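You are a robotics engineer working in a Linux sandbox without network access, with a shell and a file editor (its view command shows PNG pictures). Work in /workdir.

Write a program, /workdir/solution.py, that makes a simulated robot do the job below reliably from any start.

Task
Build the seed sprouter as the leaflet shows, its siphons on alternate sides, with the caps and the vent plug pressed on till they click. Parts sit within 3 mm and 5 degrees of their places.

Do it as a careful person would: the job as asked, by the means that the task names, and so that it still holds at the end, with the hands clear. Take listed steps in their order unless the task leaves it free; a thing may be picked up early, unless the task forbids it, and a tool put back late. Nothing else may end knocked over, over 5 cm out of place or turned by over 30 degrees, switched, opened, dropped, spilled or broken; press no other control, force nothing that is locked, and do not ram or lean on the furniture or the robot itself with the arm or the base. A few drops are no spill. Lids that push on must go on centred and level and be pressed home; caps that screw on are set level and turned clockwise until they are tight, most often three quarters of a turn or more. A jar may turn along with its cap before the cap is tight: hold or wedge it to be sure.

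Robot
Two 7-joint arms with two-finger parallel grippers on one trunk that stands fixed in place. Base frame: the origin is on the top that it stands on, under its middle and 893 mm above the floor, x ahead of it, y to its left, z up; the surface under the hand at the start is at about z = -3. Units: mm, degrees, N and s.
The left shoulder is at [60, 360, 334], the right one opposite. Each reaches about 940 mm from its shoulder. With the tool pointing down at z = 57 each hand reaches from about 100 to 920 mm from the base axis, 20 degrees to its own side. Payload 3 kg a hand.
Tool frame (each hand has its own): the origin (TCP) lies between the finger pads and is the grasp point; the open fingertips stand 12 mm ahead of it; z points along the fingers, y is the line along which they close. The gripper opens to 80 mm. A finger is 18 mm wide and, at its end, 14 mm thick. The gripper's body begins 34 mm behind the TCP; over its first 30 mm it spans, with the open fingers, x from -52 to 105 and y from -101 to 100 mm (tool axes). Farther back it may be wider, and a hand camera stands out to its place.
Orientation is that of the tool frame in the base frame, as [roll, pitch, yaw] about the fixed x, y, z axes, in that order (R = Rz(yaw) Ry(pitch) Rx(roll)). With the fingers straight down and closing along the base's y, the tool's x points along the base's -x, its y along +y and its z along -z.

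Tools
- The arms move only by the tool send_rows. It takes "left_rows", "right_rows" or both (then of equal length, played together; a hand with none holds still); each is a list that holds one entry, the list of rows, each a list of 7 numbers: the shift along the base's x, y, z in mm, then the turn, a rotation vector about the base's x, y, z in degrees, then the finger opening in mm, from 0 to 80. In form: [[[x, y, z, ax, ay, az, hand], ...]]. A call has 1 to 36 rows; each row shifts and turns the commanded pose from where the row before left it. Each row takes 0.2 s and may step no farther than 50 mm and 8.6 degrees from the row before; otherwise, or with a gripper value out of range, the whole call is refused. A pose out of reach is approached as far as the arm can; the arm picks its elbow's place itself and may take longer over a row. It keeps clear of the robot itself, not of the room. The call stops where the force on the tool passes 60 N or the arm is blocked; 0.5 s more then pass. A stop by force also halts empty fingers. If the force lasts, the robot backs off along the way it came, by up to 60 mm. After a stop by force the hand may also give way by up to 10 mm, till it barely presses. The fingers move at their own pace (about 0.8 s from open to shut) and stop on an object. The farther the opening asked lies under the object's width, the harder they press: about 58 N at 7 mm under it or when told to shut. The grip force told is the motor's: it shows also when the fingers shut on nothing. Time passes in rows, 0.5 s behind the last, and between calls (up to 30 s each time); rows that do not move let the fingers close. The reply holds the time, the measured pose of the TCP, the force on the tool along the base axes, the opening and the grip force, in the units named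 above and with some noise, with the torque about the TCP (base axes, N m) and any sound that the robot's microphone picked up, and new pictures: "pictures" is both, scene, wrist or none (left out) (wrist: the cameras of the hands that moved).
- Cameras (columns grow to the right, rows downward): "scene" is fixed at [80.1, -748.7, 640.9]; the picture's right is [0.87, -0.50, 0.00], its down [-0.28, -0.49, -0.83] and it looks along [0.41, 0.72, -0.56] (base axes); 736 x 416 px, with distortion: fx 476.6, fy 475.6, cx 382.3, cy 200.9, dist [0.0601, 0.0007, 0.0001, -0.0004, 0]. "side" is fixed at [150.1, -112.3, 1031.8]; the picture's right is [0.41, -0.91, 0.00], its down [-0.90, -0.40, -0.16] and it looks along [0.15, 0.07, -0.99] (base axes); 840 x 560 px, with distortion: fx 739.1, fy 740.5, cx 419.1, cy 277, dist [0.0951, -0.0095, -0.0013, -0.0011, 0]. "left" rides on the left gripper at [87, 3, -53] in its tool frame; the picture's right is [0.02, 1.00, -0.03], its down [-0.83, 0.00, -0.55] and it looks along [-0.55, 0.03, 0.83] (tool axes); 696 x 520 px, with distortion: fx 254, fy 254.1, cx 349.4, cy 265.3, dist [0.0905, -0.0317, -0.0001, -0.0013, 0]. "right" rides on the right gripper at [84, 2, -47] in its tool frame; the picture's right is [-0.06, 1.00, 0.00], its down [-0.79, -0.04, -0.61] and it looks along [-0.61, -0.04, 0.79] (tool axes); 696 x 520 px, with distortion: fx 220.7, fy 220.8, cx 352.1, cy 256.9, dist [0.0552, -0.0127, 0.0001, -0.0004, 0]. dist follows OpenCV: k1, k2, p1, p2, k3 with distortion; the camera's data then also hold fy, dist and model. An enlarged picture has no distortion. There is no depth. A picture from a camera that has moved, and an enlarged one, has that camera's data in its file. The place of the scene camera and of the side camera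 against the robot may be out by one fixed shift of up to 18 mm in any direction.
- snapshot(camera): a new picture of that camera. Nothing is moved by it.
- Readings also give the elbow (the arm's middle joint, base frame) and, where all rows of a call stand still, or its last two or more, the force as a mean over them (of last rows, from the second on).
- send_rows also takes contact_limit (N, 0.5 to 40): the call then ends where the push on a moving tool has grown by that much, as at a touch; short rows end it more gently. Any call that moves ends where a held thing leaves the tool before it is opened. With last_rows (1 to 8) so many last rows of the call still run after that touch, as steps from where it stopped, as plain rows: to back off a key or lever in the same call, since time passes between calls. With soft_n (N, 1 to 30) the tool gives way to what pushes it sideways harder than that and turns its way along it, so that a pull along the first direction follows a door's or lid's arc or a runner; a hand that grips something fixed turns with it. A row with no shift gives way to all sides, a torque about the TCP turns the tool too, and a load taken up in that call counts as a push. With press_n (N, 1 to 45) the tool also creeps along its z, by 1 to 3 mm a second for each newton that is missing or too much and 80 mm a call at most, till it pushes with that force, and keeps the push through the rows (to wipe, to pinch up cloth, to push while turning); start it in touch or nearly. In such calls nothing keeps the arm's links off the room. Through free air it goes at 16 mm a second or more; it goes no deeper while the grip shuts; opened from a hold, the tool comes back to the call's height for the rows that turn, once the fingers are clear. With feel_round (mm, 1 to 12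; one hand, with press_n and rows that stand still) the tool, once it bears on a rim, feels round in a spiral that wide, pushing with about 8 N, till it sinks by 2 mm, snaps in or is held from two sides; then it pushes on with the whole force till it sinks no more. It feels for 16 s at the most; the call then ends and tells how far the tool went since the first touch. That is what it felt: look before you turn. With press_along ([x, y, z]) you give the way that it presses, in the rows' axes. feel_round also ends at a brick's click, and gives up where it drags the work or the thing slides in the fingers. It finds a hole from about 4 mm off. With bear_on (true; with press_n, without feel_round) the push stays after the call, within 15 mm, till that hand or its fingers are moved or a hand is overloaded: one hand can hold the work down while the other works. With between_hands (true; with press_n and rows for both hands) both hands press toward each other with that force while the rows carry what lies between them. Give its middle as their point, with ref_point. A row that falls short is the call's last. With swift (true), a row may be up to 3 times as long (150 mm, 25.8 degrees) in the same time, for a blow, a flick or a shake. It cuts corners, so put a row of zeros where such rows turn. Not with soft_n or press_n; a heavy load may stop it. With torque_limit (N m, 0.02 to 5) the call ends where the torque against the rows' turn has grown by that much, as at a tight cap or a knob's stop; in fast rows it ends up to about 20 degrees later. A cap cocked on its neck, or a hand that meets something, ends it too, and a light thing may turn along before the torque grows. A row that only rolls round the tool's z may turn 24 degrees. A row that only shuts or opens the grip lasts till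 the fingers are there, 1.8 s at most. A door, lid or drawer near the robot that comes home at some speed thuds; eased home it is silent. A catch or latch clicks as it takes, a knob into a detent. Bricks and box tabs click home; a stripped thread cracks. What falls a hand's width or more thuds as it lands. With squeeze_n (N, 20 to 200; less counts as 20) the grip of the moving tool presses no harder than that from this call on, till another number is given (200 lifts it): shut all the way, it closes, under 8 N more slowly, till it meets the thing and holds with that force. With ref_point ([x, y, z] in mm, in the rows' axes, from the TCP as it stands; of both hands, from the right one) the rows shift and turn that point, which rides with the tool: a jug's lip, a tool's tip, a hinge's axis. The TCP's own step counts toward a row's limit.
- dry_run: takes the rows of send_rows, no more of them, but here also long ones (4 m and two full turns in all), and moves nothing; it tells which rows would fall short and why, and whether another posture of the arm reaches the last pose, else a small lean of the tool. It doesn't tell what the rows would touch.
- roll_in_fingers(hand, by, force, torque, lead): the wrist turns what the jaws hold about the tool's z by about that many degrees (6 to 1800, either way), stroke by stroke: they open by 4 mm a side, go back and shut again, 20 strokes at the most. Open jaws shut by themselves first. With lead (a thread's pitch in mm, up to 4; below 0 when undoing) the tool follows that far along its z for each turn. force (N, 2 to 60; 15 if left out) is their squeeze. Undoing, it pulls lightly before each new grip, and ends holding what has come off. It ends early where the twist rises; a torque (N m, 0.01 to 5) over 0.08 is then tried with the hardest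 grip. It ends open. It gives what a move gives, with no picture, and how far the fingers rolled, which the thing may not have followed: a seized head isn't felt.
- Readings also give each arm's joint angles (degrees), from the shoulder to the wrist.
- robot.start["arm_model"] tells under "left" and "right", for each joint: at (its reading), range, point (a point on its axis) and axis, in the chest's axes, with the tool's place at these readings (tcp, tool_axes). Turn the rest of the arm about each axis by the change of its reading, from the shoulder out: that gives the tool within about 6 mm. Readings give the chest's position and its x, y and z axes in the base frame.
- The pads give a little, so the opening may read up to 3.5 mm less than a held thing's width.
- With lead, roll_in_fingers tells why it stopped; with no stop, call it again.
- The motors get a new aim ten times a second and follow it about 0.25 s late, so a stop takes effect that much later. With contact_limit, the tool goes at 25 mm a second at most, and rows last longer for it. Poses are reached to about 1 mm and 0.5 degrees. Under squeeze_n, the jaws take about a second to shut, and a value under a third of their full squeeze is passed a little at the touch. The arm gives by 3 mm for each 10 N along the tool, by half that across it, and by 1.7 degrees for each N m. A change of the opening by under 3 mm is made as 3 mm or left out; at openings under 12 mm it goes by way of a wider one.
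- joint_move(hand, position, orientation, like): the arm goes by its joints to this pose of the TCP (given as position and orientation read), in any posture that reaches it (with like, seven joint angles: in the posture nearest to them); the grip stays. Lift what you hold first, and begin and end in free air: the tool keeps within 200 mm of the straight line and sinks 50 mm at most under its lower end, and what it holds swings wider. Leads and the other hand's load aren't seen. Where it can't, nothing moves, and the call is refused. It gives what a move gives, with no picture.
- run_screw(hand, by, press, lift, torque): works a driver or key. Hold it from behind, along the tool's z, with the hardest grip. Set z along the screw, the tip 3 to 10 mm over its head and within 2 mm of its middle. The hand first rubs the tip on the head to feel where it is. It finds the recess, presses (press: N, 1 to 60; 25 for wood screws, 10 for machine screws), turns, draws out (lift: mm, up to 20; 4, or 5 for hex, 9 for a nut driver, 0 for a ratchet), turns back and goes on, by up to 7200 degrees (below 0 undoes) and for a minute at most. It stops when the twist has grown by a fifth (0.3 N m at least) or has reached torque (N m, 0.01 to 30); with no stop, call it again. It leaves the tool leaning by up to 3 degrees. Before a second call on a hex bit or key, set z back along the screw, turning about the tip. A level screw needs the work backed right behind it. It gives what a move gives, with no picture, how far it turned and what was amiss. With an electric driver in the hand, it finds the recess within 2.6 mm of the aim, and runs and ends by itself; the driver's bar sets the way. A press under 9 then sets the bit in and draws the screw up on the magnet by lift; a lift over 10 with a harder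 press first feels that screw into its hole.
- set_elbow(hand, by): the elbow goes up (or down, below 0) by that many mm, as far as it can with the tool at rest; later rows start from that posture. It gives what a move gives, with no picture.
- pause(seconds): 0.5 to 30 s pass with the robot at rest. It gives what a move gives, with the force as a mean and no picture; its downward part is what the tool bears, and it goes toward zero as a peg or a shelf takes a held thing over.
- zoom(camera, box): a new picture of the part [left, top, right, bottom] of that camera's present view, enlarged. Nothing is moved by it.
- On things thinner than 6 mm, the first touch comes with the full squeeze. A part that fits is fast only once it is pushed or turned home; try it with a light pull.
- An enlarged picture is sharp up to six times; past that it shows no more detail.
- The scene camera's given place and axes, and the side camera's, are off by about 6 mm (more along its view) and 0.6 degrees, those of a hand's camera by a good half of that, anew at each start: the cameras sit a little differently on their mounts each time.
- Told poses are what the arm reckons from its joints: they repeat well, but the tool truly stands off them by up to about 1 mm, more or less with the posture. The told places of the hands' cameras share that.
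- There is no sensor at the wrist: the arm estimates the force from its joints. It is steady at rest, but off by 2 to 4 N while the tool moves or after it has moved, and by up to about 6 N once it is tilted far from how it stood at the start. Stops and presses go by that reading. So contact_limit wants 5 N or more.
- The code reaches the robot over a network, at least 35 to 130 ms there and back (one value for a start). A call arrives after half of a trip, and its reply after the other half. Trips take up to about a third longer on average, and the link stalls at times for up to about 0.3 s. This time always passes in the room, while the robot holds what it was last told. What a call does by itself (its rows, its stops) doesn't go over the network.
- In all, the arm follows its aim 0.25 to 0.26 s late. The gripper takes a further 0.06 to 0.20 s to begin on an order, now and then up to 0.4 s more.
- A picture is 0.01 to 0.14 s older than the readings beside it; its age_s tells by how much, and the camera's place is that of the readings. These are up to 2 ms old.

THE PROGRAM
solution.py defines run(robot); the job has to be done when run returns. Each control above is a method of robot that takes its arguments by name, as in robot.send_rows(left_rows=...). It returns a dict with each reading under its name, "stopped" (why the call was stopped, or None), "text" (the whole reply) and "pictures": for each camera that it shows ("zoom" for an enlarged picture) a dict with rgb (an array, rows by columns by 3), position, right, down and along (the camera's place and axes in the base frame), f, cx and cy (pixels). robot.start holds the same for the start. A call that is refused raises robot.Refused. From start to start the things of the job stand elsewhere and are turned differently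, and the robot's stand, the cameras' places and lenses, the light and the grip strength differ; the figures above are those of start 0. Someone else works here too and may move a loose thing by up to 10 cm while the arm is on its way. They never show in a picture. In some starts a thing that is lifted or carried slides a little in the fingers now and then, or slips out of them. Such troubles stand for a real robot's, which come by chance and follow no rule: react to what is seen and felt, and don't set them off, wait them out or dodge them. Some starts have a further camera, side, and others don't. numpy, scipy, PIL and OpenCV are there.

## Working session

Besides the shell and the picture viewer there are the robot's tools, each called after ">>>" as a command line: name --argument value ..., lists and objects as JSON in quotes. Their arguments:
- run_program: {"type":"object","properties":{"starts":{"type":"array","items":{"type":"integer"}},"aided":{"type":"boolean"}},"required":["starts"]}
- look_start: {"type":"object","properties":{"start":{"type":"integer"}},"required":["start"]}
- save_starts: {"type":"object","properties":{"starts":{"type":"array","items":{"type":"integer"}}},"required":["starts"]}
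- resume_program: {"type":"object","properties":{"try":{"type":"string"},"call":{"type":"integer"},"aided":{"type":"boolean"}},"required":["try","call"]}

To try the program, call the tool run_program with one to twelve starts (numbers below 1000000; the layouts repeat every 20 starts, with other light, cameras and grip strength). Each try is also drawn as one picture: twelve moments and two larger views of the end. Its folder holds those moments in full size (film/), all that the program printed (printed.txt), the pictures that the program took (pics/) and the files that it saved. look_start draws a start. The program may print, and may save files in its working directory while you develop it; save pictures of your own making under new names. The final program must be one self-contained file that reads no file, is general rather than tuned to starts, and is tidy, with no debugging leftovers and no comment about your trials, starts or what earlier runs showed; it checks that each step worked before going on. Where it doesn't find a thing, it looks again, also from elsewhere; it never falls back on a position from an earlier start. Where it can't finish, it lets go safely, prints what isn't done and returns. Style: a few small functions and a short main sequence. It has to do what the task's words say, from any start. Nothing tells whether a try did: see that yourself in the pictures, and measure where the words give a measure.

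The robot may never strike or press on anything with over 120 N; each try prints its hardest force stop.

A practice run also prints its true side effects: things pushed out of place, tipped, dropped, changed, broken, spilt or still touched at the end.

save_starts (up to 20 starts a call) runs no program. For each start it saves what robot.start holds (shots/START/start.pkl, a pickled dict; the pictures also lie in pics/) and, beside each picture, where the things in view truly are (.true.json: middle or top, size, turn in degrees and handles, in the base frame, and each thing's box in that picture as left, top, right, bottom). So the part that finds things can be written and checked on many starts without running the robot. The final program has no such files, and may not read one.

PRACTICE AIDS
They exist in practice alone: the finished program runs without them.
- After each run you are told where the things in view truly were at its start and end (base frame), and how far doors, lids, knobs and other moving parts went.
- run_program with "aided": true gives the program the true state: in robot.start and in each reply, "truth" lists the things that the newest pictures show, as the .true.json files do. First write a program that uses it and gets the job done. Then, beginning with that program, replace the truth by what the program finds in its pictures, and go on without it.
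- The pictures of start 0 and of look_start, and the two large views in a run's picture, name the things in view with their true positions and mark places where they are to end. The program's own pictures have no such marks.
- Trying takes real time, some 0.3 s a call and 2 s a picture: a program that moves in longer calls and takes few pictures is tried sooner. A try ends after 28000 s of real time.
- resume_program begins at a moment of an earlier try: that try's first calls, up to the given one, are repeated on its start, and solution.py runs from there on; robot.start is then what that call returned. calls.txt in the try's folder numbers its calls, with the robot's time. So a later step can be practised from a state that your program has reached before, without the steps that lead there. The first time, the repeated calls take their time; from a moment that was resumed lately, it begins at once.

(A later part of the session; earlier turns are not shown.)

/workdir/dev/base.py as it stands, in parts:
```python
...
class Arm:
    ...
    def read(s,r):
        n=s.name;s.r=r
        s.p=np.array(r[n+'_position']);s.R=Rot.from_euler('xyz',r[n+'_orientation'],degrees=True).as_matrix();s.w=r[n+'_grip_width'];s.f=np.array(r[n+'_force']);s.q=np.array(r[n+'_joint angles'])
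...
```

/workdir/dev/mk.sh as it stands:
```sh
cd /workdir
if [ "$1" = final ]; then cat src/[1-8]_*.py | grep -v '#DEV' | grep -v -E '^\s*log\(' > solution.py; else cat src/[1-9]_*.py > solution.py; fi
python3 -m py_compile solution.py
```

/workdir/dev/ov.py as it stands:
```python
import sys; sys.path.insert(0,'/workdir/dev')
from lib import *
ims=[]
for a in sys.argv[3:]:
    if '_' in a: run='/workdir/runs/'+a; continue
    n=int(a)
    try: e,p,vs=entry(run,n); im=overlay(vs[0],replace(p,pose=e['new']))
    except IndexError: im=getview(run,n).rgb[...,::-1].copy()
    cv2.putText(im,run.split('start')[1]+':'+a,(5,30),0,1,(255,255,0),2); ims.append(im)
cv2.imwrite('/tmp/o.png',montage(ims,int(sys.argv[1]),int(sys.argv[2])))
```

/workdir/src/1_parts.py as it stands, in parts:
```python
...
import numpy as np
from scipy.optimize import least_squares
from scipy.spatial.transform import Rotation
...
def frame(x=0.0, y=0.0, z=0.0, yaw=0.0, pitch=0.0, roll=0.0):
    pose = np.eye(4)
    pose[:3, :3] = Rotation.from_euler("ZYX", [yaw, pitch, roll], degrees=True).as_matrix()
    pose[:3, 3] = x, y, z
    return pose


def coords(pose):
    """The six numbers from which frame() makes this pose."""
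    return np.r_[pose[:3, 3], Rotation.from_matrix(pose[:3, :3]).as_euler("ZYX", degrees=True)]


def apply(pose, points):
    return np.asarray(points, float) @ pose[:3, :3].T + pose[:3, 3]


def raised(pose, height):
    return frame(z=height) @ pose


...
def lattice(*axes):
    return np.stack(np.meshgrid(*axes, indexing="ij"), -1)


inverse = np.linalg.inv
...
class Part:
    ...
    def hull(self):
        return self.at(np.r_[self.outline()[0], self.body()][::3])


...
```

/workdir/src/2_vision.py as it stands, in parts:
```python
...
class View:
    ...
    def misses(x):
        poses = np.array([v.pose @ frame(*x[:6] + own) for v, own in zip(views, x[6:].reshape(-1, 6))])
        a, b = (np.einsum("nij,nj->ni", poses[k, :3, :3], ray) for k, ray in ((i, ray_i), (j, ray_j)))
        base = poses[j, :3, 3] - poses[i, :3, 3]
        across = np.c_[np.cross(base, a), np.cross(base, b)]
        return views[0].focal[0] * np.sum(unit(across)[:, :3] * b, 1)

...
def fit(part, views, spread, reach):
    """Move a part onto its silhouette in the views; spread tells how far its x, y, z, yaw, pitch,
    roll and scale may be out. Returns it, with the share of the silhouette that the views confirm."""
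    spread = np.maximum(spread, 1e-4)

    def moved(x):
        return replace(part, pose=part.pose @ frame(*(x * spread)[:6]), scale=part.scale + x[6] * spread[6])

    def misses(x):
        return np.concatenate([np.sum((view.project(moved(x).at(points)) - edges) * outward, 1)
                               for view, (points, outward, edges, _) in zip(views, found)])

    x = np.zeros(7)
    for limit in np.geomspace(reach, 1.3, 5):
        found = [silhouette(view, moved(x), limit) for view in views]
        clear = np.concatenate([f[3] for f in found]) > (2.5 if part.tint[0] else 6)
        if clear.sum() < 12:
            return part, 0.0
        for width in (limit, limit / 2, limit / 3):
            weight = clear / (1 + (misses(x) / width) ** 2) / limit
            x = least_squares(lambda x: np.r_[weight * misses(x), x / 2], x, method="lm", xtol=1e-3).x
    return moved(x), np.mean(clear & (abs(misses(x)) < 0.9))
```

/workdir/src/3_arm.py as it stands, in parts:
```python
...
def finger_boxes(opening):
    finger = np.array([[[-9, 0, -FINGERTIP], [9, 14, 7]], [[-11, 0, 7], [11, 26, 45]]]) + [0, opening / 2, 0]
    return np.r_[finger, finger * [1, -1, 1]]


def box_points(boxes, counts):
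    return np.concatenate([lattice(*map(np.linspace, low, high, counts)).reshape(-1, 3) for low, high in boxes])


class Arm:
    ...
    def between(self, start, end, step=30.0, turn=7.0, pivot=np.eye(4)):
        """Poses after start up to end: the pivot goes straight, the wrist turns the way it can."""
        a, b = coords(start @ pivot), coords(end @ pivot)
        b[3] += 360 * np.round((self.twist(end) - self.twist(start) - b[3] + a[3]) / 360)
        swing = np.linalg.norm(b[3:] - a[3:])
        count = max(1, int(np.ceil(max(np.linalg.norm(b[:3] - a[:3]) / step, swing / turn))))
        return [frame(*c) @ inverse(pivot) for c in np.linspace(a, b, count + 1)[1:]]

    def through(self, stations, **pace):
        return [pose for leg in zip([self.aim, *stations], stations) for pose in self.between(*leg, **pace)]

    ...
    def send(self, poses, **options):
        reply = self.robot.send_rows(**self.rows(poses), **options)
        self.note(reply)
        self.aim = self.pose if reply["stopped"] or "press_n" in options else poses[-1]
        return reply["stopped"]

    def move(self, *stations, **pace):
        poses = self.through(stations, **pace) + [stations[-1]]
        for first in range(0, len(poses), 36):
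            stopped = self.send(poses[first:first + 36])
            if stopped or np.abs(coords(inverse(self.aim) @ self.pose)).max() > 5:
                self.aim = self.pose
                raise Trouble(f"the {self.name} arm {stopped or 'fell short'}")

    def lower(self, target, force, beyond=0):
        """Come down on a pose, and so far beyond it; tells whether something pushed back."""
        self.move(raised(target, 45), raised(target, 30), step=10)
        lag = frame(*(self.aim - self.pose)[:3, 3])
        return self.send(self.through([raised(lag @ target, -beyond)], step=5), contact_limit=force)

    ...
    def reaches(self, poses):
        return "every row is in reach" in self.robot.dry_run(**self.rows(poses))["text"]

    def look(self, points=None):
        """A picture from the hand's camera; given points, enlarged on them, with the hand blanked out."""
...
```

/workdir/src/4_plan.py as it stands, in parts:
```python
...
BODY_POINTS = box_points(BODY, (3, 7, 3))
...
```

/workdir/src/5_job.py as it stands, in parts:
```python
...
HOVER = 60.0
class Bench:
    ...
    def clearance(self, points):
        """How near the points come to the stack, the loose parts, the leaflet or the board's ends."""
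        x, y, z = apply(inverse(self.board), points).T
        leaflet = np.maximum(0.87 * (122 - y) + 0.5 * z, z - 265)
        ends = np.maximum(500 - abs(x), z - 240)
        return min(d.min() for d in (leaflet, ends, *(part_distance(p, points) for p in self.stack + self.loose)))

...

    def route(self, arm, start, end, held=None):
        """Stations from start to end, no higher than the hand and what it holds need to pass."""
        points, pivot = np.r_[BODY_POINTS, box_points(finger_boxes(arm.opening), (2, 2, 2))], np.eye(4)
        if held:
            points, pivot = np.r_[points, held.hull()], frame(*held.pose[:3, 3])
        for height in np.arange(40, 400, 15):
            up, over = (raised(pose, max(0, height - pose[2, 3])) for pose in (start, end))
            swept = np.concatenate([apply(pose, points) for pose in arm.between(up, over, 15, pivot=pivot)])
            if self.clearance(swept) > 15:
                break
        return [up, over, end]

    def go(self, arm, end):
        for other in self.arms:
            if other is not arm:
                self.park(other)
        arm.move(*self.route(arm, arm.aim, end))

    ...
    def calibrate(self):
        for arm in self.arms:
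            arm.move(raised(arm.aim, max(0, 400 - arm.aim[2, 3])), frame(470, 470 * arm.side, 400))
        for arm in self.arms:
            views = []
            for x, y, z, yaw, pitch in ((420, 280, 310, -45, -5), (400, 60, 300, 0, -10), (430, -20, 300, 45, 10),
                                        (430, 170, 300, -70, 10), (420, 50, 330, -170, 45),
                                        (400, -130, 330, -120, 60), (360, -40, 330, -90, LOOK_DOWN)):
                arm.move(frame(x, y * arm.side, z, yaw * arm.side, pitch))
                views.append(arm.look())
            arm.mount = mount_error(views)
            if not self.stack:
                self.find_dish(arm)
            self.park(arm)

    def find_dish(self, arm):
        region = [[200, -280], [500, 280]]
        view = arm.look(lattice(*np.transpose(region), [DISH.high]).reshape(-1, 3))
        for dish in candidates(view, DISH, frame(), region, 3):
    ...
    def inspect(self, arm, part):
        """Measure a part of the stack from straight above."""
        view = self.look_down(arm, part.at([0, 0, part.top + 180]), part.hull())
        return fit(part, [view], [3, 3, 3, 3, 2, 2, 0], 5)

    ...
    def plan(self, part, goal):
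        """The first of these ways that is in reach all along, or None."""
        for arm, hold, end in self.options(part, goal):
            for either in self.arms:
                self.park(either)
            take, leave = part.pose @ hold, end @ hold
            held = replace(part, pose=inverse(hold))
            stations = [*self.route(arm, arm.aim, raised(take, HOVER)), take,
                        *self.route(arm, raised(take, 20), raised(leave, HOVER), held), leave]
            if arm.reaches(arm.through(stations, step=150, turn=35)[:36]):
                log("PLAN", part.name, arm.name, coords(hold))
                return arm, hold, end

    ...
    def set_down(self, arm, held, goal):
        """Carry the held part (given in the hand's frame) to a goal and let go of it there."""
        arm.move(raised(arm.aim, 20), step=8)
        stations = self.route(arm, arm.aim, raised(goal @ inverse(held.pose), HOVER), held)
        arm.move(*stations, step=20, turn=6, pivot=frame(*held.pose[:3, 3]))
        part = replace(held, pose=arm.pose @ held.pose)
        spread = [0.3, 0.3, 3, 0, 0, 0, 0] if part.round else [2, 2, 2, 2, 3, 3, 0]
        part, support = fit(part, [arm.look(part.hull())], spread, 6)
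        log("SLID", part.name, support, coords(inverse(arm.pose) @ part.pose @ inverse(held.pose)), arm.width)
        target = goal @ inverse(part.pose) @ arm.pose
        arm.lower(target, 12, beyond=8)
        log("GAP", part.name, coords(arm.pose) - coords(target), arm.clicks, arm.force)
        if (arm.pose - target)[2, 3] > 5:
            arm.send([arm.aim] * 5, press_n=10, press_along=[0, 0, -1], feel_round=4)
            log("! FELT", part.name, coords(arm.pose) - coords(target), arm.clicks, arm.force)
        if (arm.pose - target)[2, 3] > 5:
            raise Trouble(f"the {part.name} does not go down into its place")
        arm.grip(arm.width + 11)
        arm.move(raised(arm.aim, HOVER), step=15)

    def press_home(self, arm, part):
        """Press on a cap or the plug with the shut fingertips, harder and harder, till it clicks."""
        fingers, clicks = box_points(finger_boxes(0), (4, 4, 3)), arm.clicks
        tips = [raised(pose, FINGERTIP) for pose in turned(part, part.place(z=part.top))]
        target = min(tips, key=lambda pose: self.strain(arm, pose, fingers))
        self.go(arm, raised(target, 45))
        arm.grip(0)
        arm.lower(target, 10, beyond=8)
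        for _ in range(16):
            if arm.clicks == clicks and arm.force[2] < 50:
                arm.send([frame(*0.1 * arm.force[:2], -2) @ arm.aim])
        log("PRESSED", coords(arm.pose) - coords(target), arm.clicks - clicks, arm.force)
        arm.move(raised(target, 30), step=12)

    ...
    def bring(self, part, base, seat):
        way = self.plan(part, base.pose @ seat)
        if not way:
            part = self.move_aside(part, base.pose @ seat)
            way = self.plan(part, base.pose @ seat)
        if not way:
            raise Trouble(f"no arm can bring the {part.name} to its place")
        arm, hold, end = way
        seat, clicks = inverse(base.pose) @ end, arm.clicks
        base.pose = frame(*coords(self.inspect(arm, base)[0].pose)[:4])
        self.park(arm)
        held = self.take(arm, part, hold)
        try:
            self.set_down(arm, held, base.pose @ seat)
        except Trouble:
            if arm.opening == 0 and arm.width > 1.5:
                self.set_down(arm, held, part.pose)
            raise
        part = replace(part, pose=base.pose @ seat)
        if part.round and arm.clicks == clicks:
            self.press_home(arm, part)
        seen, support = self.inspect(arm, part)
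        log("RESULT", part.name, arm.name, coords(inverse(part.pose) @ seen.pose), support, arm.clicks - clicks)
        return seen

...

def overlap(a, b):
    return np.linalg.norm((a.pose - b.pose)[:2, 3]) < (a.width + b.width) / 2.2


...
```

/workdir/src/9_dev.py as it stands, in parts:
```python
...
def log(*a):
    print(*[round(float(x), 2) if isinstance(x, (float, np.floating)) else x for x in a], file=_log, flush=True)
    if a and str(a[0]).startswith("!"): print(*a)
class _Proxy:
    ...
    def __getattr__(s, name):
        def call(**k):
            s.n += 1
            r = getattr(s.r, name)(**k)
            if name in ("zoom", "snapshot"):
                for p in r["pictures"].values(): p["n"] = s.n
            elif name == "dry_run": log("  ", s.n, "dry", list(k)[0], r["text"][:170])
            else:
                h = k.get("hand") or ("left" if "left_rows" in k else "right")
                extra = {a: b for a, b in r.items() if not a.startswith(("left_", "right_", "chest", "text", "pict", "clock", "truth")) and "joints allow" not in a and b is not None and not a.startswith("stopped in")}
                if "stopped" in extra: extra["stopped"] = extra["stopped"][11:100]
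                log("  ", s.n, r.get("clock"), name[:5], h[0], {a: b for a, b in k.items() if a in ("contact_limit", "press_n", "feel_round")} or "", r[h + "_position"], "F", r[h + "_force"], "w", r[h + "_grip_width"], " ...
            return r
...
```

View /tmp/o.png

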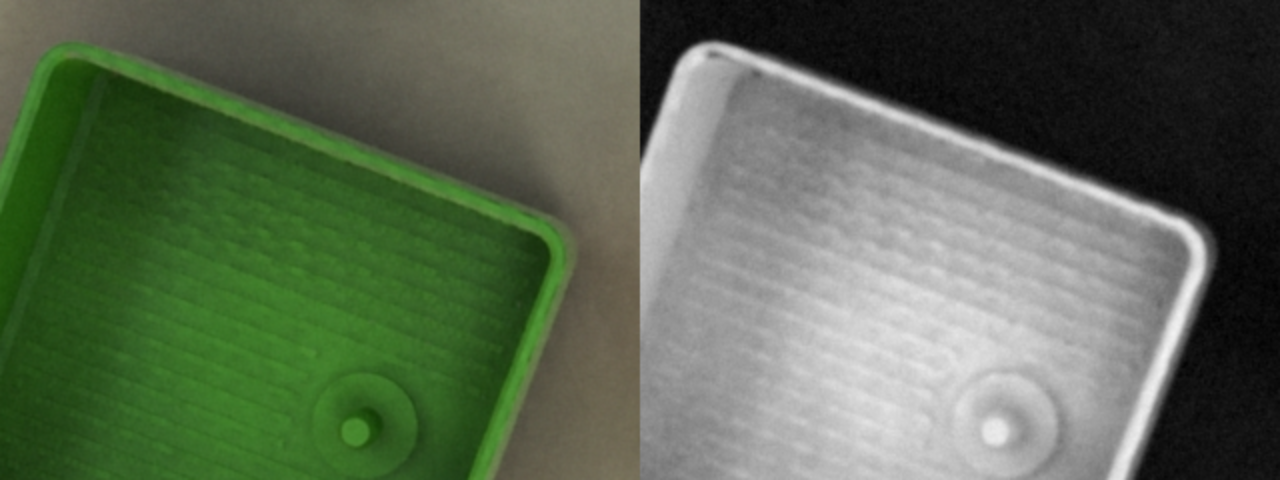

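```bash
cd /workdir && python3 - <<'EOF'
s=open('src/2_vision.py').read()
s=s.replace('''    x = np.zeros(7)
    for limit in np.geomspace(reach, 1.3, 5):''','''    x = np.zeros(7)
    tolerance = 0.9 if part.round else max(1, np.linalg.norm(views[0].eye - part.pose[:3, 3]) / 200)
    for limit in np.geomspace(reach, 1.4 * tolerance, 5):''').replace('abs(misses(x)) < 0.9','abs(misses(x)) < tolerance')
open('src/2_vision.py','w').write(s)

s=open('src/5_job.py').read()
a=s.index('    def route(self'); b=s.index('    def go(self')
s=s[:a]+'''    def route(self, arm, start, end, held=None):
        """Stations from start to end, over whatever is in the way. A held part is kept low."""
        points = np.r_[BODY_POINTS, box_points(finger_boxes(arm.opening), (2, 2, 2))]
        pivot, level = np.eye(4), max(start[2, 3], end[2, 3])
        if held:
            points, pivot, level = np.r_[points, held.hull()], frame(*held.pose[:3, 3]), min(start[2, 3], end[2, 3])
        way = [raised(pose, level - pose[2, 3]) for pose in (start, *arm.between(start, end, 20, 6, pivot))]
        lifts = [next((lift for lift in range(0, 300, 10) if self.clearance(apply(raised(pose, lift), points)) > 15), 300)
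                 for pose in way]
        lifts = maximum_filter1d(lifts, 3)
        lifts = np.minimum(np.maximum.accumulate(lifts), np.maximum.accumulate(lifts[::-1])[::-1])
        return [*map(raised, way, lifts), end]

'''+s[b:]
s=s.replace('''            if arm.reaches(arm.through(stations, step=150, turn=35)[:36]):''','''            if arm.reaches(stations):''')
s=s.replace('''            stations = [*self.route(arm, arm.aim, raised(take, HOVER)), take,
                        *self.route(arm, raised(take, 20), raised(leave, HOVER), held), leave]''','''            stations = [*thinned(self.route(arm, arm.aim, raised(take, HOVER))), take,
                        *thinned(self.route(arm, raised(take, 20), raised(leave, 45), held)), leave]''')
s=s.replace('raised(goal @ inverse(held.pose), HOVER), held)','raised(goal @ inverse(held.pose), 45), held)')
s=s.replace('arm.move(*stations, step=20, turn=6, pivot=frame(*held.pose[:3, 3]))','arm.move(*stations)')
s=s.replace('''def overlap(''','''def thinned(stations):
    return stations[:-2:len(stations) // 14 + 1] + stations[-2:]


def overlap(''')
s=s.replace('''                self.find_dish(arm)
''','''                self.find_dish(arm)
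            arm.dish = self.inspect(arm, self.stack[0])[0].pose
            self.go(arm, self.board @ frame(15, 0, 380, 90, -10) @ frame(88, 0, -51))
            view = arm.look(apply(self.board, lattice([-300, 330], [140, 290], [0]).reshape(-1, 3) + np.outer([0, 1, 0, 1], [0, 0, 250])))
            log("LEAFLET", view.n, coords(arm.mount).tolist(), coords(self.board).tolist())
''')
s=s.replace('''        arm.lower(target, 10, beyond=8)
        for _ in range(16):
            if arm.clicks == clicks and arm.force[2] < 50:
                arm.send([frame(*0.1 * arm.force[:2], -2) @ arm.aim])''','''        arm.lower(target, 10, beyond=8)
        touch = arm.pose
        for _ in range(16):
            if arm.clicks == clicks and arm.force[2] < 50:
                arm.send([frame(*(touch - arm.pose)[:2, 3] + 0.08 * arm.force[:2], -2) @ arm.aim])
        log("DRAG", (arm.pose - touch)[:3, 3], arm.force)''')
s=s.replace('''            self.set_down(arm, held, base.pose @ seat)
''','''            back = np.clip((arm.dish - base.pose)[:2, 3], -1, 1) * (0.3 if part.round else 1)
            log("DRIFT", (base.pose - arm.dish)[:2, 3])
            self.set_down(arm, held, frame(*back) @ base.pose @ seat)
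''')
open('src/5_job.py','w').write(s)
s=open('src/1_parts.py').read()
s=s.replace('from scipy.optimize','from scipy.ndimage import maximum_filter1d\nfrom scipy.optimize')
open('src/1_parts.py','w').write(s)
s=open('src/9_dev.py').read()
s=s.replace('"chest", "text"','"chest", "head ", "text"')
open('src/9_dev.py','w').write(s)
EOF
sh dev/mk.sh
```

```text
(no output)
```

>>> run_program --starts '[0,14,15,16,17,18,19,21,23,27,31,32]'

```text
start 0: the program ran to its end; ended at 679 s after 347 calls; force stops 0; side effects: none; picture: runs/014_start0/film.png
truly, at the start (base frame, mm): sprouting tier middle [425.0, -354.0, 24.0], turned 74.0 degrees; sprouting tier middle [393.0, -183.0, 24.0], turned -159.0 degrees; sprouting tier middle [316.0, 273.0, 24.0], turned 95.0 degrees; sprouter lid middle [346.0, 120.0, 19.0], turned -173.0 degrees; siphon cap middle [231.0, 124.0, 14.0], turned 105.0 degrees; siphon cap middle [226.0, 91.0, 14.0], turned 44.0 degrees; siphon cap middle [284.0, -218.0, 14.0], turned -168.0 degrees; vent plug middle [323.0, -354.0, 17.0], turned 9.0 degrees; sprouter leaflet middle [565.0, -15.0, 124.0], turned -81.0 degrees
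truly, at the end (base frame, mm): sprouting tier middle [350.0, -47.0, 67.0], turned -81.0 degrees; sprouting tier middle [349.0, -47.0, 96.0], turned 99.0 degrees; sprouting tier middle [349.0, -48.0, 126.0], turned -81.0 degrees; sprouter lid middle [348.0, -48.0, 151.0], turned -171.0 degrees; siphon cap middle [354.0, -73.0, 67.0], turned 66.0 degrees; siphon cap middle [345.0, -21.0, 97.0], turned -21.0 degrees; siphon cap middle [353.0, -73.0, 127.0], turned -126.0 degrees; vent plug middle [348.0, -48.0, 167.0], turned 98.0 degrees; misting bottle trigger middle [188.0, 492.0, 182.0], turned to -0.0 degrees (shut 0.0, open 20.0); misting bottle middle [158.0, 492.0, 112.0], turned 179.0 degrees
truly, parts that move: misting bottle trigger turns from 0 (shut) to 20 (open) degrees: -0 at the start, -0 to -0 on the way, -0 at the end

start 14: the program ran to its end; ended at 583 s after 290 calls; force stops 0; side effects: none; picture: runs/014_start14/film.png
truly, at the start (base frame, mm): sprouting tier middle [467.0, 400.0, 20.0], turned 85.0 degrees; sprouting tier middle [366.0, -21.0, 20.0], turned 83.0 degrees; sprouting tier middle [418.0, 241.0, 20.0], turned -10.0 degrees; sprouter lid middle [328.0, -180.0, 15.0], turned 132.0 degrees; siphon cap middle [311.0, 322.0, 11.0], turned -107.0 degrees; siphon cap middle [300.0, 265.0, 11.0], turned -36.0 degrees; siphon cap middle [251.0, -14.0, 11.0], turned 137.0 degrees; vent plug middle [222.0, -135.0, 13.0], turned -89.0 degrees; misting bottle trigger middle [432.0, 676.0, 179.0], turned to -0.0 degrees (shut 0.0, open 20.0); sprouter leaflet middle [596.0, 54.0, 124.0], turned -107.0 degrees; misting bottle middle [404.0, 688.0, 109.0], turned 157.0 degrees; drip dish middle [370.0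, 117.0, 27.0], turned -103.0 degrees; sprouter kit board middle [342.0, 124.0, 4.0], turned -103.0 degrees
truly, at the end (base frame, mm): sprouting tier middle [371.0, 117.0, 62.0], turned -104.0 degrees; sprouting tier middle [370.0, 117.0, 92.0], turned 77.0 degrees; sprouting tier middle [371.0, 117.0, 121.0], turned -103.0 degrees; sprouter lid middle [370.0, 117.0, 145.0], turned 167.0 degrees; siphon cap middle [365.0, 92.0, 63.0], turned 153.0 degrees; siphon cap middle [376.0, 142.0, 92.0], turned -115.0 degrees; siphon cap middle [365.0, 92.0, 122.0], turned 116.0 degrees; vent plug middle [370.0, 117.0, 161.0], turned -59.0 degrees; misting bottle trigger middle [432.0, 676.0, 179.0], turned to -0.0 degrees (shut 0.0, open 20.0); misting bottle middle [404.0, 688.0, 109.0], turned 157.0 degrees
truly, parts that move: misting bottle trigger turns from 0 (shut) to 20 (open) degrees: -0 at the start, -0 to -0 on the way, -0 at the end

start 15: the program ran to its end; ended at 608 s after 307 calls; force stops 0; side effects: none; picture: runs/014_start15/film.png
truly, at the start (base frame, mm): sprouting tier middle [358.0, 128.0, 24.0], turned -27.0 degrees; sprouting tier middle [418.0, -351.0, 24.0], turned 174.0 degrees; sprouting tier middle [325.0, 276.0, 24.0], turned 93.0 degrees; sprouter lid middle [420.0, -179.0, 19.0], turned -17.0 degrees; siphon cap middle [249.0, 144.0, 14.0], turned -35.0 degrees; siphon cap middle [245.0, 99.0, 14.0], turned -28.0 degrees; siphon cap middle [313.0, -193.0, 14.0], turned -5.0 degrees; vent plug middle [312.0, -349.0, 19.0], turned -81.0 degrees; sprouter leaflet middle [608.0, -39.0, 126.0], turned -85.0 degrees; drip dish middle [368.0, -32.0, 30.0], turned -81.0 degrees; misting bottle trigger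 middle [210.0, 508.0, 182.0], turned to -0.0 degrees (shut 0.0, open 20.0); sprouter kit board middle [338.0, -37.0, 7.0], turned -81.0 degrees; misting bottle middle [180.0, 509.0, 112.0], turned 179.0 degrees
truly, at the end (base frame, mm): sprouting tier middle [367.0, -33.0, 67.0], turned -81.0 degrees; sprouting tier middle [367.0, -33.0, 97.0], turned 99.0 degrees; sprouting tier middle [366.0, -33.0, 126.0], turned -81.0 degrees; sprouter lid middle [366.0, -33.0, 151.0], turned -81.0 degrees; siphon cap middle [371.0, -58.0, 67.0], turned -35.0 degrees; siphon cap middle [363.0, -7.0, 97.0], turned -30.0 degrees; siphon cap middle [371.0, -58.0, 127.0], turned 35.0 degrees; vent plug middle [366.0, -33.0, 167.0], turned 19.0 degrees; misting bottle trigger middle [210.0, 508.0, 182.0], turned to -0.0 degrees (shut 0.0, open 20.0); misting bottle middle [180.0, 509.0, 112.0], turned 179.0 degrees
truly, parts that move: misting bottle trigger turns from 0 (shut) to 20 (open) degrees: -0 at the start, -0 to -0 on the way, -0 at the end

start 16: the program ran to its end; ended at 702 s after 348 calls; force stops 0; side effects: none; picture: runs/014_start16/film.png
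truly, at the start (base frame, mm): sprouting tier middle [373.0, -228.0, 21.0], turned -101.0 degrees; sprouting tier middle [368.0, 60.0, 21.0], turned 84.0 degrees; sprouting tier middle [367.0, 188.0, 21.0], turned 88.0 degrees; sprouter lid middle [364.0, -377.0, 16.0], turned -13.0 degrees; siphon cap middle [240.0, 121.0, 11.0], turned -80.0 degrees; siphon cap middle [251.0, 52.0, 11.0], turned -13.0 degrees; siphon cap middle [261.0, -238.0, 11.0], turned -77.0 degrees; vent plug middle [222.0, -370.0, 13.0], turned 48.0 degrees; sprouter leaflet middle [576.0, -154.0, 125.0], turned -93.0 degrees; drip dish middle [345.0, -89.0, 27.0], turned -90.0 degrees; sprouter kit board middle [316.0, -89.0, 4.0], turned -90.0 degrees
truly, at the end (base frame, mm): sprouting tier middle [345.0, -88.0, 63.0], turned -91.0 degrees; sprouting tier middle [346.0, -88.0, 92.0], turned 89.0 degrees; sprouting tier middle [346.0, -88.0, 121.0], turned -91.0 degrees; sprouter lid middle [346.0, -88.0, 146.0], turned -1.0 degrees; siphon cap middle [345.0, -114.0, 63.0], turned 2.0 degrees; siphon cap middle [346.0, -63.0, 92.0], turned -18.0 degrees; siphon cap middle [346.0, -113.0, 122.0], turned -19.0 degrees; vent plug middle [264.0, -306.0, 14.0], turned 112.0 degrees; misting bottle middle [250.0, 475.0, 109.0], turned 170.0 degrees
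truly, parts that move: misting bottle trigger turns from 0 (shut) to 20 (open) degrees: -0 at the start, -0 to -0 on the way, -0 at the end
! plug : the right arm stopped in row 10 (right hand): the held thing left the tool; the commanded pose is now the measured one
! plug : the left arm stopped in row 4 (left hand): the held thing left the tool; the commanded pose is now the measured one
! plug : the plug was not found
! the plug could not be fitted

start 17: the program ran to its end; ended at 686 s after 333 calls; force stops 0; side effects: none; picture: runs/014_start17/film.png
truly, at the start (base frame, mm): sprouting tier middle [367.0, -275.0, 19.0], turned -27.0 degrees; sprouting tier middle [370.0, 53.0, 19.0], turned 65.0 degrees; sprouting tier middle [365.0, 201.0, 19.0], turned -104.0 degrees; sprouter lid middle [377.0, -420.0, 14.0], turned -89.0 degrees; siphon cap middle [257.0, 73.0, 10.0], turned -167.0 degrees; siphon cap middle [261.0, 30.0, 10.0], turned 154.0 degrees; siphon cap middle [265.0, -245.0, 10.0], turned 50.0 degrees; vent plug middle [252.0, -411.0, 14.0], turned -90.0 degrees; sprouter leaflet middle [578.0, -63.0, 118.0], turned -90.0 degrees; drip dish middle [356.0, -107.0, 26.0], turned -90.0 degrees; misting bottle trigger middle [283.0, 451.0, 177.0], turned to -0.0 degrees (shut 0.0, open 20.0)
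truly, at the end (base frame, mm): sprouting tier middle [356.0, -107.0, 62.0], turned -89.0 degrees; sprouting tier middle [356.0, -108.0, 92.0], turned 91.0 degrees; sprouting tier middle [357.0, -108.0, 122.0], turned -90.0 degrees; sprouter lid middle [356.0, -107.0, 147.0], turned 0.0 degrees; siphon cap middle [357.0, -133.0, 63.0], turned 93.0 degrees; siphon cap middle [356.0, -82.0, 92.0], turned 74.0 degrees; siphon cap middle [357.0, -134.0, 122.0], turned 109.0 degrees; vent plug middle [356.0, -107.0, 163.0], turned -52.0 degrees; misting bottle trigger middle [283.0, 451.0, 177.0], turned to -0.0 degrees (shut 0.0, open 20.0); misting bottle middle [253.0, 457.0, 107.0], turned 170.0 degrees
truly, parts that move: misting bottle trigger turns from 0 (shut) to 20 (open) degrees: -0 at the start, -0 to -0 on the way, -0 at the end
! plug : the right arm stopped in row 16 (right hand): the held thing left the tool; the commanded pose is now the measured one

start 18: the program ran to its end; ended at 594 s after 292 calls; force stops 0; side effects: none; picture: runs/014_start18/film.png
truly, at the start (base frame, mm): sprouting tier middle [378.0, -225.0, 25.0], turned 179.0 degrees; sprouting tier middle [335.0, 87.0, 25.0], turned -172.0 degrees; sprouting tier middle [311.0, 241.0, 25.0], turned 98.0 degrees; sprouter lid middle [382.0, -359.0, 20.0], turned -1.0 degrees; siphon cap middle [211.0, 105.0, 16.0], turned -55.0 degrees; siphon cap middle [212.0, 72.0, 16.0], turned 140.0 degrees; siphon cap middle [263.0, -227.0, 16.0], turned -16.0 degrees; vent plug middle [251.0, -353.0, 18.0], turned 37.0 degrees; sprouter leaflet middle [579.0, -32.0, 131.0], turned -83.0 degrees; drip dish middle [335.0, -57.0, 31.0], turned -82.0 degrees
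truly, at the end (base frame, mm): sprouting tier middle [336.0, -56.0, 67.0], turned -82.0 degrees; sprouting tier middle [336.0, -56.0, 96.0], turned 98.0 degrees; sprouting tier middle [335.0, -57.0, 126.0], turned -83.0 degrees; sprouter lid middle [336.0, -58.0, 150.0], turned 7.0 degrees; siphon cap middle [340.0, -82.0, 68.0], turned -34.0 degrees; siphon cap middle [332.0, -31.0, 97.0], turned -120.0 degrees; siphon cap middle [339.0, -82.0, 126.0], turned 44.0 degrees; vent plug middle [336.0, -58.0, 166.0], turned -133.0 degrees; misting bottle trigger middle [192.0, 487.0, 183.0], turned to -0.0 degrees (shut 0.0, open 20.0); misting bottle middle [162.0, 488.0, 114.0], turned 178.0 degrees
truly, parts that move: misting bottle trigger turns from 0 (shut) to 20 (open) degrees: -0 at the start, -0 to -0 on the way, -0 at the end

start 19: the program ran to its end; ended at 670 s after 334 calls; force stops 0; side effects: none; picture: runs/014_start19/film.png
truly, at the start (base frame, mm): sprouting tier middle [341.0, 215.0, 19.0], turned 77.0 degrees; sprouting tier middle [352.0, 58.0, 19.0], turned 95.0 degrees; sprouting tier middle [365.0, -257.0, 19.0], turned -102.0 degrees; sprouter lid middle [340.0, -401.0, 14.0], turned -70.0 degrees; siphon cap middle [221.0, 106.0, 9.0], turned 64.0 degrees; siphon cap middle [237.0, 34.0, 9.0], turned 104.0 degrees; siphon cap middle [238.0, -276.0, 9.0], turned 131.0 degrees; vent plug middle [248.0, -396.0, 14.0], turned -87.0 degrees; sprouter leaflet middle [569.0, -32.0, 116.0], turned -90.0 degrees; drip dish middle [334.0, -93.0, 25.0], turned -87.0 degrees; sprouter kit board middle [305.0, -95.0, 2.0], turned -87.0 degrees
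truly, at the end (base frame, mm): sprouting tier middle [333.0, -94.0, 61.0], turned -87.0 degrees; sprouting tier middle [333.0, -93.0, 90.0], turned 93.0 degrees; sprouting tier middle [333.0, -94.0, 119.0], turned -87.0 degrees; sprouter lid middle [334.0, -94.0, 143.0], turned -87.0 degrees; siphon cap middle [335.0, -119.0, 61.0], turned 24.0 degrees; siphon cap middle [332.0, -68.0, 90.0], turned 61.0 degrees; siphon cap middle [334.0, -119.0, 120.0], turned -167.0 degrees; vent plug middle [334.0, -94.0, 159.0], turned 94.0 degrees; misting bottle trigger middle [232.0, 460.0, 177.0], turned to -0.0 degrees (shut 0.0, open 20.0); misting bottle middle [202.0, 463.0, 107.0], turned 173.0 degrees
truly, parts that move: misting bottle trigger turns from 0 (shut) to 20 (open) degrees: -0 at the start, -0 to -0 on the way, -0 at the end

start 21: the program ran to its end; ended at 749 s after 376 calls; force stops 0; side effects: none; picture: runs/014_start21/film.png
truly, at the start (base frame, mm): sprouting tier middle [411.0, 169.0, 17.0], turned -82.0 degrees; sprouting tier middle [431.0, 329.0, 17.0], turned 73.0 degrees; sprouting tier middle [368.0, -132.0, 17.0], turned 86.0 degrees; sprouter lid middle [345.0, -268.0, 12.0], turned 178.0 degrees; siphon cap middle [304.0, 231.0, 7.0], turned 39.0 degrees; siphon cap middle [293.0, 187.0, 7.0], turned 126.0 degrees; siphon cap middle [227.0, -118.0, 7.0], turned 8.0 degrees; vent plug middle [211.0, -251.0, 11.0], turned -99.0 degrees; sprouter leaflet middle [594.0, 19.0, 119.0], turned -98.0 degrees; drip dish middle [363.0, 30.0, 23.0], turned -99.0 degrees; sprouter kit board middle [334.0, 35.0, 0.0], turned -99.0 degrees
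truly, at the end (base frame, mm): sprouting tier middle [363.0, 30.0, 59.0], turned -99.0 degrees; sprouting tier middle [363.0, 30.0, 89.0], turned 82.0 degrees; sprouting tier middle [363.0, 29.0, 119.0], turned -98.0 degrees; sprouter lid middle [364.0, 30.0, 143.0], turned -98.0 degrees; siphon cap middle [359.0, 4.0, 60.0], turned 41.0 degrees; siphon cap middle [367.0, 56.0, 90.0], turned 105.0 degrees; siphon cap middle [359.0, 4.0, 119.0], turned 12.0 degrees; vent plug middle [364.0, 30.0, 159.0], turned -49.0 degrees; misting bottle middle [355.0, 602.0, 105.0], turned 161.0 degrees
truly, parts that move: misting bottle trigger turns from 0 (shut) to 20 (open) degrees: -0 at the start, -0 to -0 on the way, -0 at the end
! orange tier : the left arm stopped in row 5 (left hand): the held thing left the tool; the commanded pose is now the measured one
! lid : the right arm stopped in row 10 (right hand): the held thing left the tool; the commanded pose is now the measured one

start 23: the program ran to its end; ended at 311 s after 161 calls; force stops 0; side effects: none; picture: runs/014_start23/film.png
truly, at the start (base frame, mm): sprouting tier middle [432.0, -335.0, 17.0], turned -47.0 degrees; sprouting tier middle [401.0, -187.0, 17.0], turned 113.0 degrees; sprouting tier middle [329.0, 125.0, 17.0], turned 105.0 degrees; sprouter lid middle [297.0, 261.0, 12.0], turned 93.0 degrees; siphon cap middle [191.0, 143.0, 8.0], turned 97.0 degrees; siphon cap middle [213.0, 75.0, 8.0], turned 17.0 degrees; siphon cap middle [278.0, -226.0, 8.0], turned -60.0 degrees; vent plug middle [294.0, -328.0, 10.0], turned -68.0 degrees; sprouter leaflet middle [568.0, -26.0, 118.0], turned -77.0 degrees; drip dish middle [342.0, -36.0, 24.0], turned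 -77.0 degrees; sprouter kit board middle [314.0, -42.0, 0.0], turned -77.0 degrees
truly, at the end (base frame, mm): sprouting tier middle [432.0, -335.0, 17.0], turned -47.0 degrees; sprouting tier middle [401.0, -187.0, 17.0], turned 113.0 degrees; sprouting tier middle [329.0, 125.0, 17.0], turned 105.0 degrees; sprouter lid middle [297.0, 261.0, 12.0], turned 93.0 degrees; siphon cap middle [191.0, 143.0, 8.0], turned 97.0 degrees; siphon cap middle [213.0, 75.0, 8.0], turned 17.0 degrees; siphon cap middle [278.0, -226.0, 8.0], turned -60.0 degrees; vent plug middle [294.0, -328.0, 10.0], turned -68.0 degrees
! green tier : the green tier is no longer where it was
! green tier : the green tier is no longer where it was
! green tier : the green tier is no longer where it was
! green tier : the green tier is no longer where it was
! the green tier could not be fitted

start 27: the program ran to its end; ended at 672 s after 342 calls; force stops 0; side effects: none; picture: runs/014_start27/film.png
truly, at the start (base frame, mm): sprouting tier middle [384.0, -205.0, 23.0], turned 100.0 degrees; sprouting tier middle [321.0, 238.0, 23.0], turned 83.0 degrees; sprouting tier middle [341.0, 105.0, 23.0], turned 94.0 degrees; sprouter lid middle [393.0, -353.0, 18.0], turned -120.0 degrees; siphon cap middle [200.0, 126.0, 14.0], turned -76.0 degrees; siphon cap middle [222.0, 68.0, 14.0], turned 47.0 degrees; siphon cap middle [280.0, -225.0, 14.0], turned 10.0 degrees; vent plug middle [294.0, -366.0, 18.0], turned -80.0 degrees; sprouter leaflet middle [554.0, 38.0, 126.0], turned -80.0 degrees; drip dish middle [341.0, -54.0, 29.0], turned -80.0 degrees; sprouter kit board middle [313.0, -59.0, 6.0], turned -80.0 degrees
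truly, at the end (base frame, mm): sprouting tier middle [342.0, -53.0, 65.0], turned -80.0 degrees; sprouting tier middle [342.0, -52.0, 94.0], turned 100.0 degrees; sprouting tier middle [342.0, -53.0, 124.0], turned -80.0 degrees; sprouter lid middle [343.0, -53.0, 148.0], turned -80.0 degrees; siphon cap middle [346.0, -78.0, 66.0], turned 22.0 degrees; siphon cap middle [337.0, -27.0, 95.0], turned 147.0 degrees; siphon cap middle [347.0, -78.0, 124.0], turned 70.0 degrees; vent plug middle [343.0, -53.0, 163.0], turned 69.0 degrees; misting bottle trigger middle [171.0, 482.0, 181.0], turned to -0.0 degrees (shut 0.0, open 20.0)
truly, parts that move: misting bottle trigger turns from 0 (shut) to 20 (open) degrees: -0 at the start, -0 to -0 on the way, -0 at the end

start 31: the program ran to its end; ended at 579 s after 258 calls; force stops 0; side effects: none; picture: runs/014_start31/film.png
truly, at the start (base frame, mm): sprouting tier middle [334.0, 101.0, 19.0], turned 95.0 degrees; sprouting tier middle [375.0, -197.0, 19.0], turned 83.0 degrees; sprouting tier middle [319.0, 252.0, 19.0], turned 84.0 degrees; sprouter lid middle [371.0, -364.0, 14.0], turned 90.0 degrees; siphon cap middle [208.0, 144.0, 10.0], turned 8.0 degrees; siphon cap middle [211.0, 71.0, 10.0], turned -151.0 degrees; siphon cap middle [221.0, -229.0, 10.0], turned 110.0 degrees; vent plug middle [267.0, -369.0, 14.0], turned -83.0 degrees; sprouter leaflet middle [565.0, -61.0, 117.0], turned -87.0 degrees; misting bottle trigger middle [197.0, 485.0, 177.0], turned to -0.0 degrees (shut 0.0, open 20.0); drip dish middle [334.0, -61.0, 26.0], turned -83.0 degrees; sprouter kit board middle [304.0, -64.0, 3.0], turned -83.0 degrees; misting bottle middle [167.0, 487.0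, 108.0], turned 177.0 degrees
truly, at the end (base frame, mm): sprouting tier middle [333.0, -61.0, 61.0], turned -83.0 degrees; sprouting tier middle [332.0, -61.0, 91.0], turned 97.0 degrees; sprouting tier middle [320.0, 252.0, 19.0], turned 84.0 degrees; sprouter lid middle [371.0, -364.0, 14.0], turned 90.0 degrees; siphon cap middle [336.0, -86.0, 62.0], turned 28.0 degrees; siphon cap middle [329.0, -36.0, 91.0], turned -49.0 degrees; siphon cap middle [221.0, -229.0, 10.0], turned 110.0 degrees; vent plug middle [267.0, -369.0, 14.0], turned -83.0 degrees; misting bottle trigger middle [197.0, 485.0, 177.0], turned to -0.0 degrees (shut 0.0, open 20.0); misting bottle middle [167.0, 487.0, 108.0], turned 177.0 degrees
truly, parts that move: misting bottle trigger turns from 0 (shut) to 20 (open) degrees: -0 at the start, -0 to -0 on the way, -0 at the end
! purple tier : the purple tier is no longer where it was
! purple tier : the purple tier is no longer where it was
! purple tier : the purple tier is no longer where it was
! purple tier : the purple tier is no longer where it was
! the purple tier could not be fitted

start 32: the program ran to its end; ended at 659 s after 325 calls; force stops 0; side effects: none; picture: runs/014_start32/film.png
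truly, at the start (base frame, mm): sprouting tier middle [374.0, 200.0, 19.0], turned 79.0 degrees; sprouting tier middle [303.0, -79.0, 19.0], turned 66.0 degrees; sprouting tier middle [391.0, 351.0, 19.0], turned -103.0 degrees; sprouter lid middle [248.0, -241.0, 14.0], turned -172.0 degrees; siphon cap middle [268.0, 274.0, 9.0], turned -90.0 degrees; siphon cap middle [250.0, 226.0, 9.0], turned -99.0 degrees; siphon cap middle [184.0, -79.0, 9.0], turned 96.0 degrees; vent plug middle [168.0, -182.0, 12.0], turned -29.0 degrees; misting bottle trigger middle [366.0, 628.0, 177.0], turned to -0.0 degrees (shut 0.0, open 20.0); misting bottle middle [338.0, 639.0, 107.0], turned 158.0 degrees; sprouter leaflet middle [527.0, -89.0, 124.0], turned -100.0 degrees; drip dish middle [317.0, 67.0, 25.0], turned -102.0 degrees
truly, at the end (base frame, mm): sprouting tier middle [317.0, 67.0, 61.0], turned -102.0 degrees; sprouting tier middle [318.0, 67.0, 90.0], turned 78.0 degrees; sprouting tier middle [318.0, 67.0, 120.0], turned -102.0 degrees; sprouter lid middle [318.0, 68.0, 145.0], turned 168.0 degrees; siphon cap middle [312.0, 42.0, 62.0], turned -71.0 degrees; siphon cap middle [323.0, 92.0, 91.0], turned -78.0 degrees; siphon cap middle [313.0, 42.0, 121.0], turned -5.0 degrees; vent plug middle [318.0, 68.0, 160.0], turned -9.0 degrees; misting bottle trigger middle [366.0, 628.0, 177.0], turned to -0.0 degrees (shut 0.0, open 20.0); misting bottle middle [338.0, 639.0, 107.0], turned 158.0 degrees
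truly, parts that move: misting bottle trigger turns from 0 (shut) to 20 (open) degrees: -0 at the start, -0 to -0 on the way, -0 at the end
! cap : the right arm fell short
```

```bash
cd /workdir; c() { sed 's/score.*q \([0-9.]*\)/q \1/' | awk '{$1=$1};1' | cut -c1-170; }; grep -E "mount|dish|green" runs/014_start23/log.txt | head -8 | c;  grep -E "mount|dish|purple" runs/014_start31/log.txt | head -8 | c; grep -B8 "fell short" runs/014_start32/log.txt | c; grep -B2 "^! plug.*held" runs/014_start1[67]/log.txt | grep send | c | cut -c13-90; grep -E "survey plug|PLAN plug" runs/014_start16/log.txt runs/014_start17/log.txt| c | cut -c13-90; python3 dev/ov.py 3 640 014_start23 $(grep -m1 "fit take green" runs/014_start23/log.txt | sed 's/.*tier \[\([0-9]*\)\].*/\1/') 014_start31 $(grep -m1 "fit take purple" runs/014_start31/log.txt | sed 's/.*tier \[\([0-9]*\)\].*/\1/') 014_start16 $(grep "fit survey plug.*26[0-9].* -30" runs/014_start16/log.txt | tail -1 | sed 's/.*plug \[\([0-9]*\)\].*/\1/')
```

```text
mount [-3.21 -0.83 3.29 0.2 0.04 -0.17]
fit find_dish dish [21, 23] q 1.0 [342.04 -35.51 -0.52 13.46 0. -0. ] d [ 0.14 0.47 -0.52 1.46 0. -0. ] 108.04
fit inspect dish [25] q 1.0 [341.75 -35.53 -0.63 -76.53 0.1 -0.01] d [-0.05 -0.29 -0.11 0.01 0.1 -0.01] 108.04
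mount [-5.97 -2.37 6.26 0.35 -0.22 -0.12]
fit inspect dish [45] q 1.0 [341.53 -36. -3.32 -76.45 -0.11 0.15] d [ 0.36 -0.62 -2.8 0.09 -0.11 0.15] 108.04
fit survey green tier [62] q 0.78 [ 431.91 -334.77 -0.52 -46.33 0. 0. ] d [-2.41 -0.08 -0. 0.21 0. 0. ] 108.04
PLAN green tier right [ 17. -52.55 28.34 180. 0. 0. ]
fit inspect dish [71] q 1.0 [341.54 -36.02 -3.44 -76.42 -0.13 0.09] d [ 0.37 -0.61 -2.92 0.12 -0.13 0.09] 108.04
mount [-2.07 -0.84 0.14 -0.24 -0.04 -0.12]
fit find_dish dish [21, 23] q 1.0 [333.64 -60.49 0.82 6.76 -0. -0. ] d [-0.41 -0.45 0.82 0.76 -0. -0. ] 107.87
fit inspect dish [25] q 1.0 [333.61 -60.53 0.82 -83.2 -0.13 0.01] d [ 0.04 -0.04 -0. 0.04 -0.13 0.01] 107.87
mount [ 3.42 -2.3 1.91 -0.05 0.08 0.11]
fit inspect dish [45] q 1.0 [332.94 -61.24 -0.29 -83.14 0.06 -0.02] d [ 0.66 -0.78 -1.11 0.1 0.06 -0.02] 107.87
fit survey purple tier [53] q 0.81 [319.5 252.27 0.82 -5.69 -0. -0. ] d [ 0.33 -2.74 -0. -0.44 -0. -0. ] 107.87
fit inspect dish [72] q 1.0 [333.58 -60.57 0.67 -83.25 -0.06 0.06] d [ 0.07 -0.07 -0.15 -0.01 -0.06 0.06] 107.87
PLAN purple tier right [-52.46 17. 28.28 -90. 0. 0. ]
PLAN cap right [ 0. 0. 15. -20. 0. 0.]
106 189.6 send_ r [355.2, 88.4, 281.9] F [-0.8, 0.6, -1.9] w 79.9 q [19 25 38 96 1 94 29]
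107 191.1 send_ r [355.3, 88.3, 163.2] F [-0.2, 0.1, -2.4] w 79.9 q [ 21 34 34 101 -3 80 29]
fit inspect green tier [108] q 1.0 [ 318.14 65.43 42.55 -102.96 0. 0.15] d [ 0.45 0.2 0.79 -0.07 0.06 0.1 ] 108.48
109 198.4 send_ r [469.5, -468.4, 399.5] F [-0.9, 1.6, -0.5] w 79.9 q [-15 -24 0 133 0 71 -14]
110 199.2 joint r [469.8, -469.8, 399.5] F [-1.0, 1.4, -1.0] w 79.9 q [-15 -23 0 133 0 71 -15]
111 206.9 send_ r [301.8, 150.0, 400.1] F [-0.1, 1.5, -1.1] w 79.9 q [ 43 0 21 107 0 71 -134]
112 208.9 send_ r [269.5, 270.3, 399.7] F [0.1, 0.6, -0.6] w 79.9 q [ 49 21 27 81 -10 79 -160] {'right hand out of reach, approached as far as the arm can': 'row 7 (row 7
! cap : the right arm fell short
rt16/log.txt- 298 602.9 send_ r [222.8, -370.9, 49.6] F [-2.1, 0.9, -0.9] w 22
rt16/log.txt- 299 605.6 send_ r [260.7, -283.8, 59.2] F [-1.3, 1.0, 0.2] w 0.0
rt16/log.txt- 335 675.9 send_ l [247.9, -312.3, 48.0] F [-0.3, -0.5, -1.3] w 0
rt17/log.txt- 259 562.8 send_ r [253.2, -411.6, 46.0] F [-1.7, -0.8, -1.6] w 2
rt17/log.txt- 260 566.5 send_ r [298.6, -273.7, 99.0] F [0.3, -0.7, -0.5] w 0.
rt16/log.txt:fit survey plug [59] q 0.39 [328.18 236.12 2.37 -90.27 -0. -0. ] 
rt16/log.txt:fit survey plug [60] q 0.44 [414.75 233.57 2.37 -90.51 0. -0. ] d
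rt16/log.txt:fit survey plug [68] q 0.98 [ 222.23 -370.87 2.37 -90.6 -0. 0. ] 
rt16/log.txt:PLAN plug right [ 0.26 1.48 26.73 80. 42. 0. ]
rt16/log.txt:fit survey plug [310] q 0.95 [ 247.87 -313.63 2.37 -90.76 0. -0. 
rt16/log.txt:PLAN plug left [ -0.07 0.06 25.71 -40. -15. -0. ]
rt16/log.txt:fit survey plug [345] q 0.66 [ 265.79 -307.31 2.37 -90.42 0. 0. ]
rt16/log.txt:fit survey plug [346] q 0.64 [ 244.67 -380.44 2.37 -90.27 -0. 0. 
rt17/log.txt:fit survey plug [59] q 0.36 [419.15 234.43 -0.01 -89.69 0. -0. ] 
rt17/log.txt:fit survey plug [60] q 0.42 [427.4 69.8 -0.01 -89.54 0. 0. ] d [ 
rt17/log.txt:fit survey plug [68] q 0.95 [ 251.14 -412.69 -0.01 -89.67 -0. 0. 
rt17/log.txt:PLAN plug right [ 0.11 0.62 26.85 80. 30. -0. ]
rt17/log.txt:fit survey plug [271] q 1.0 [ 292.77 -290.56 -0.01 -89.8 0. -0. ]
rt17/log.txt:PLAN plug left [ -0.08 -0.03 25.88 20. -15. 0. ]
```

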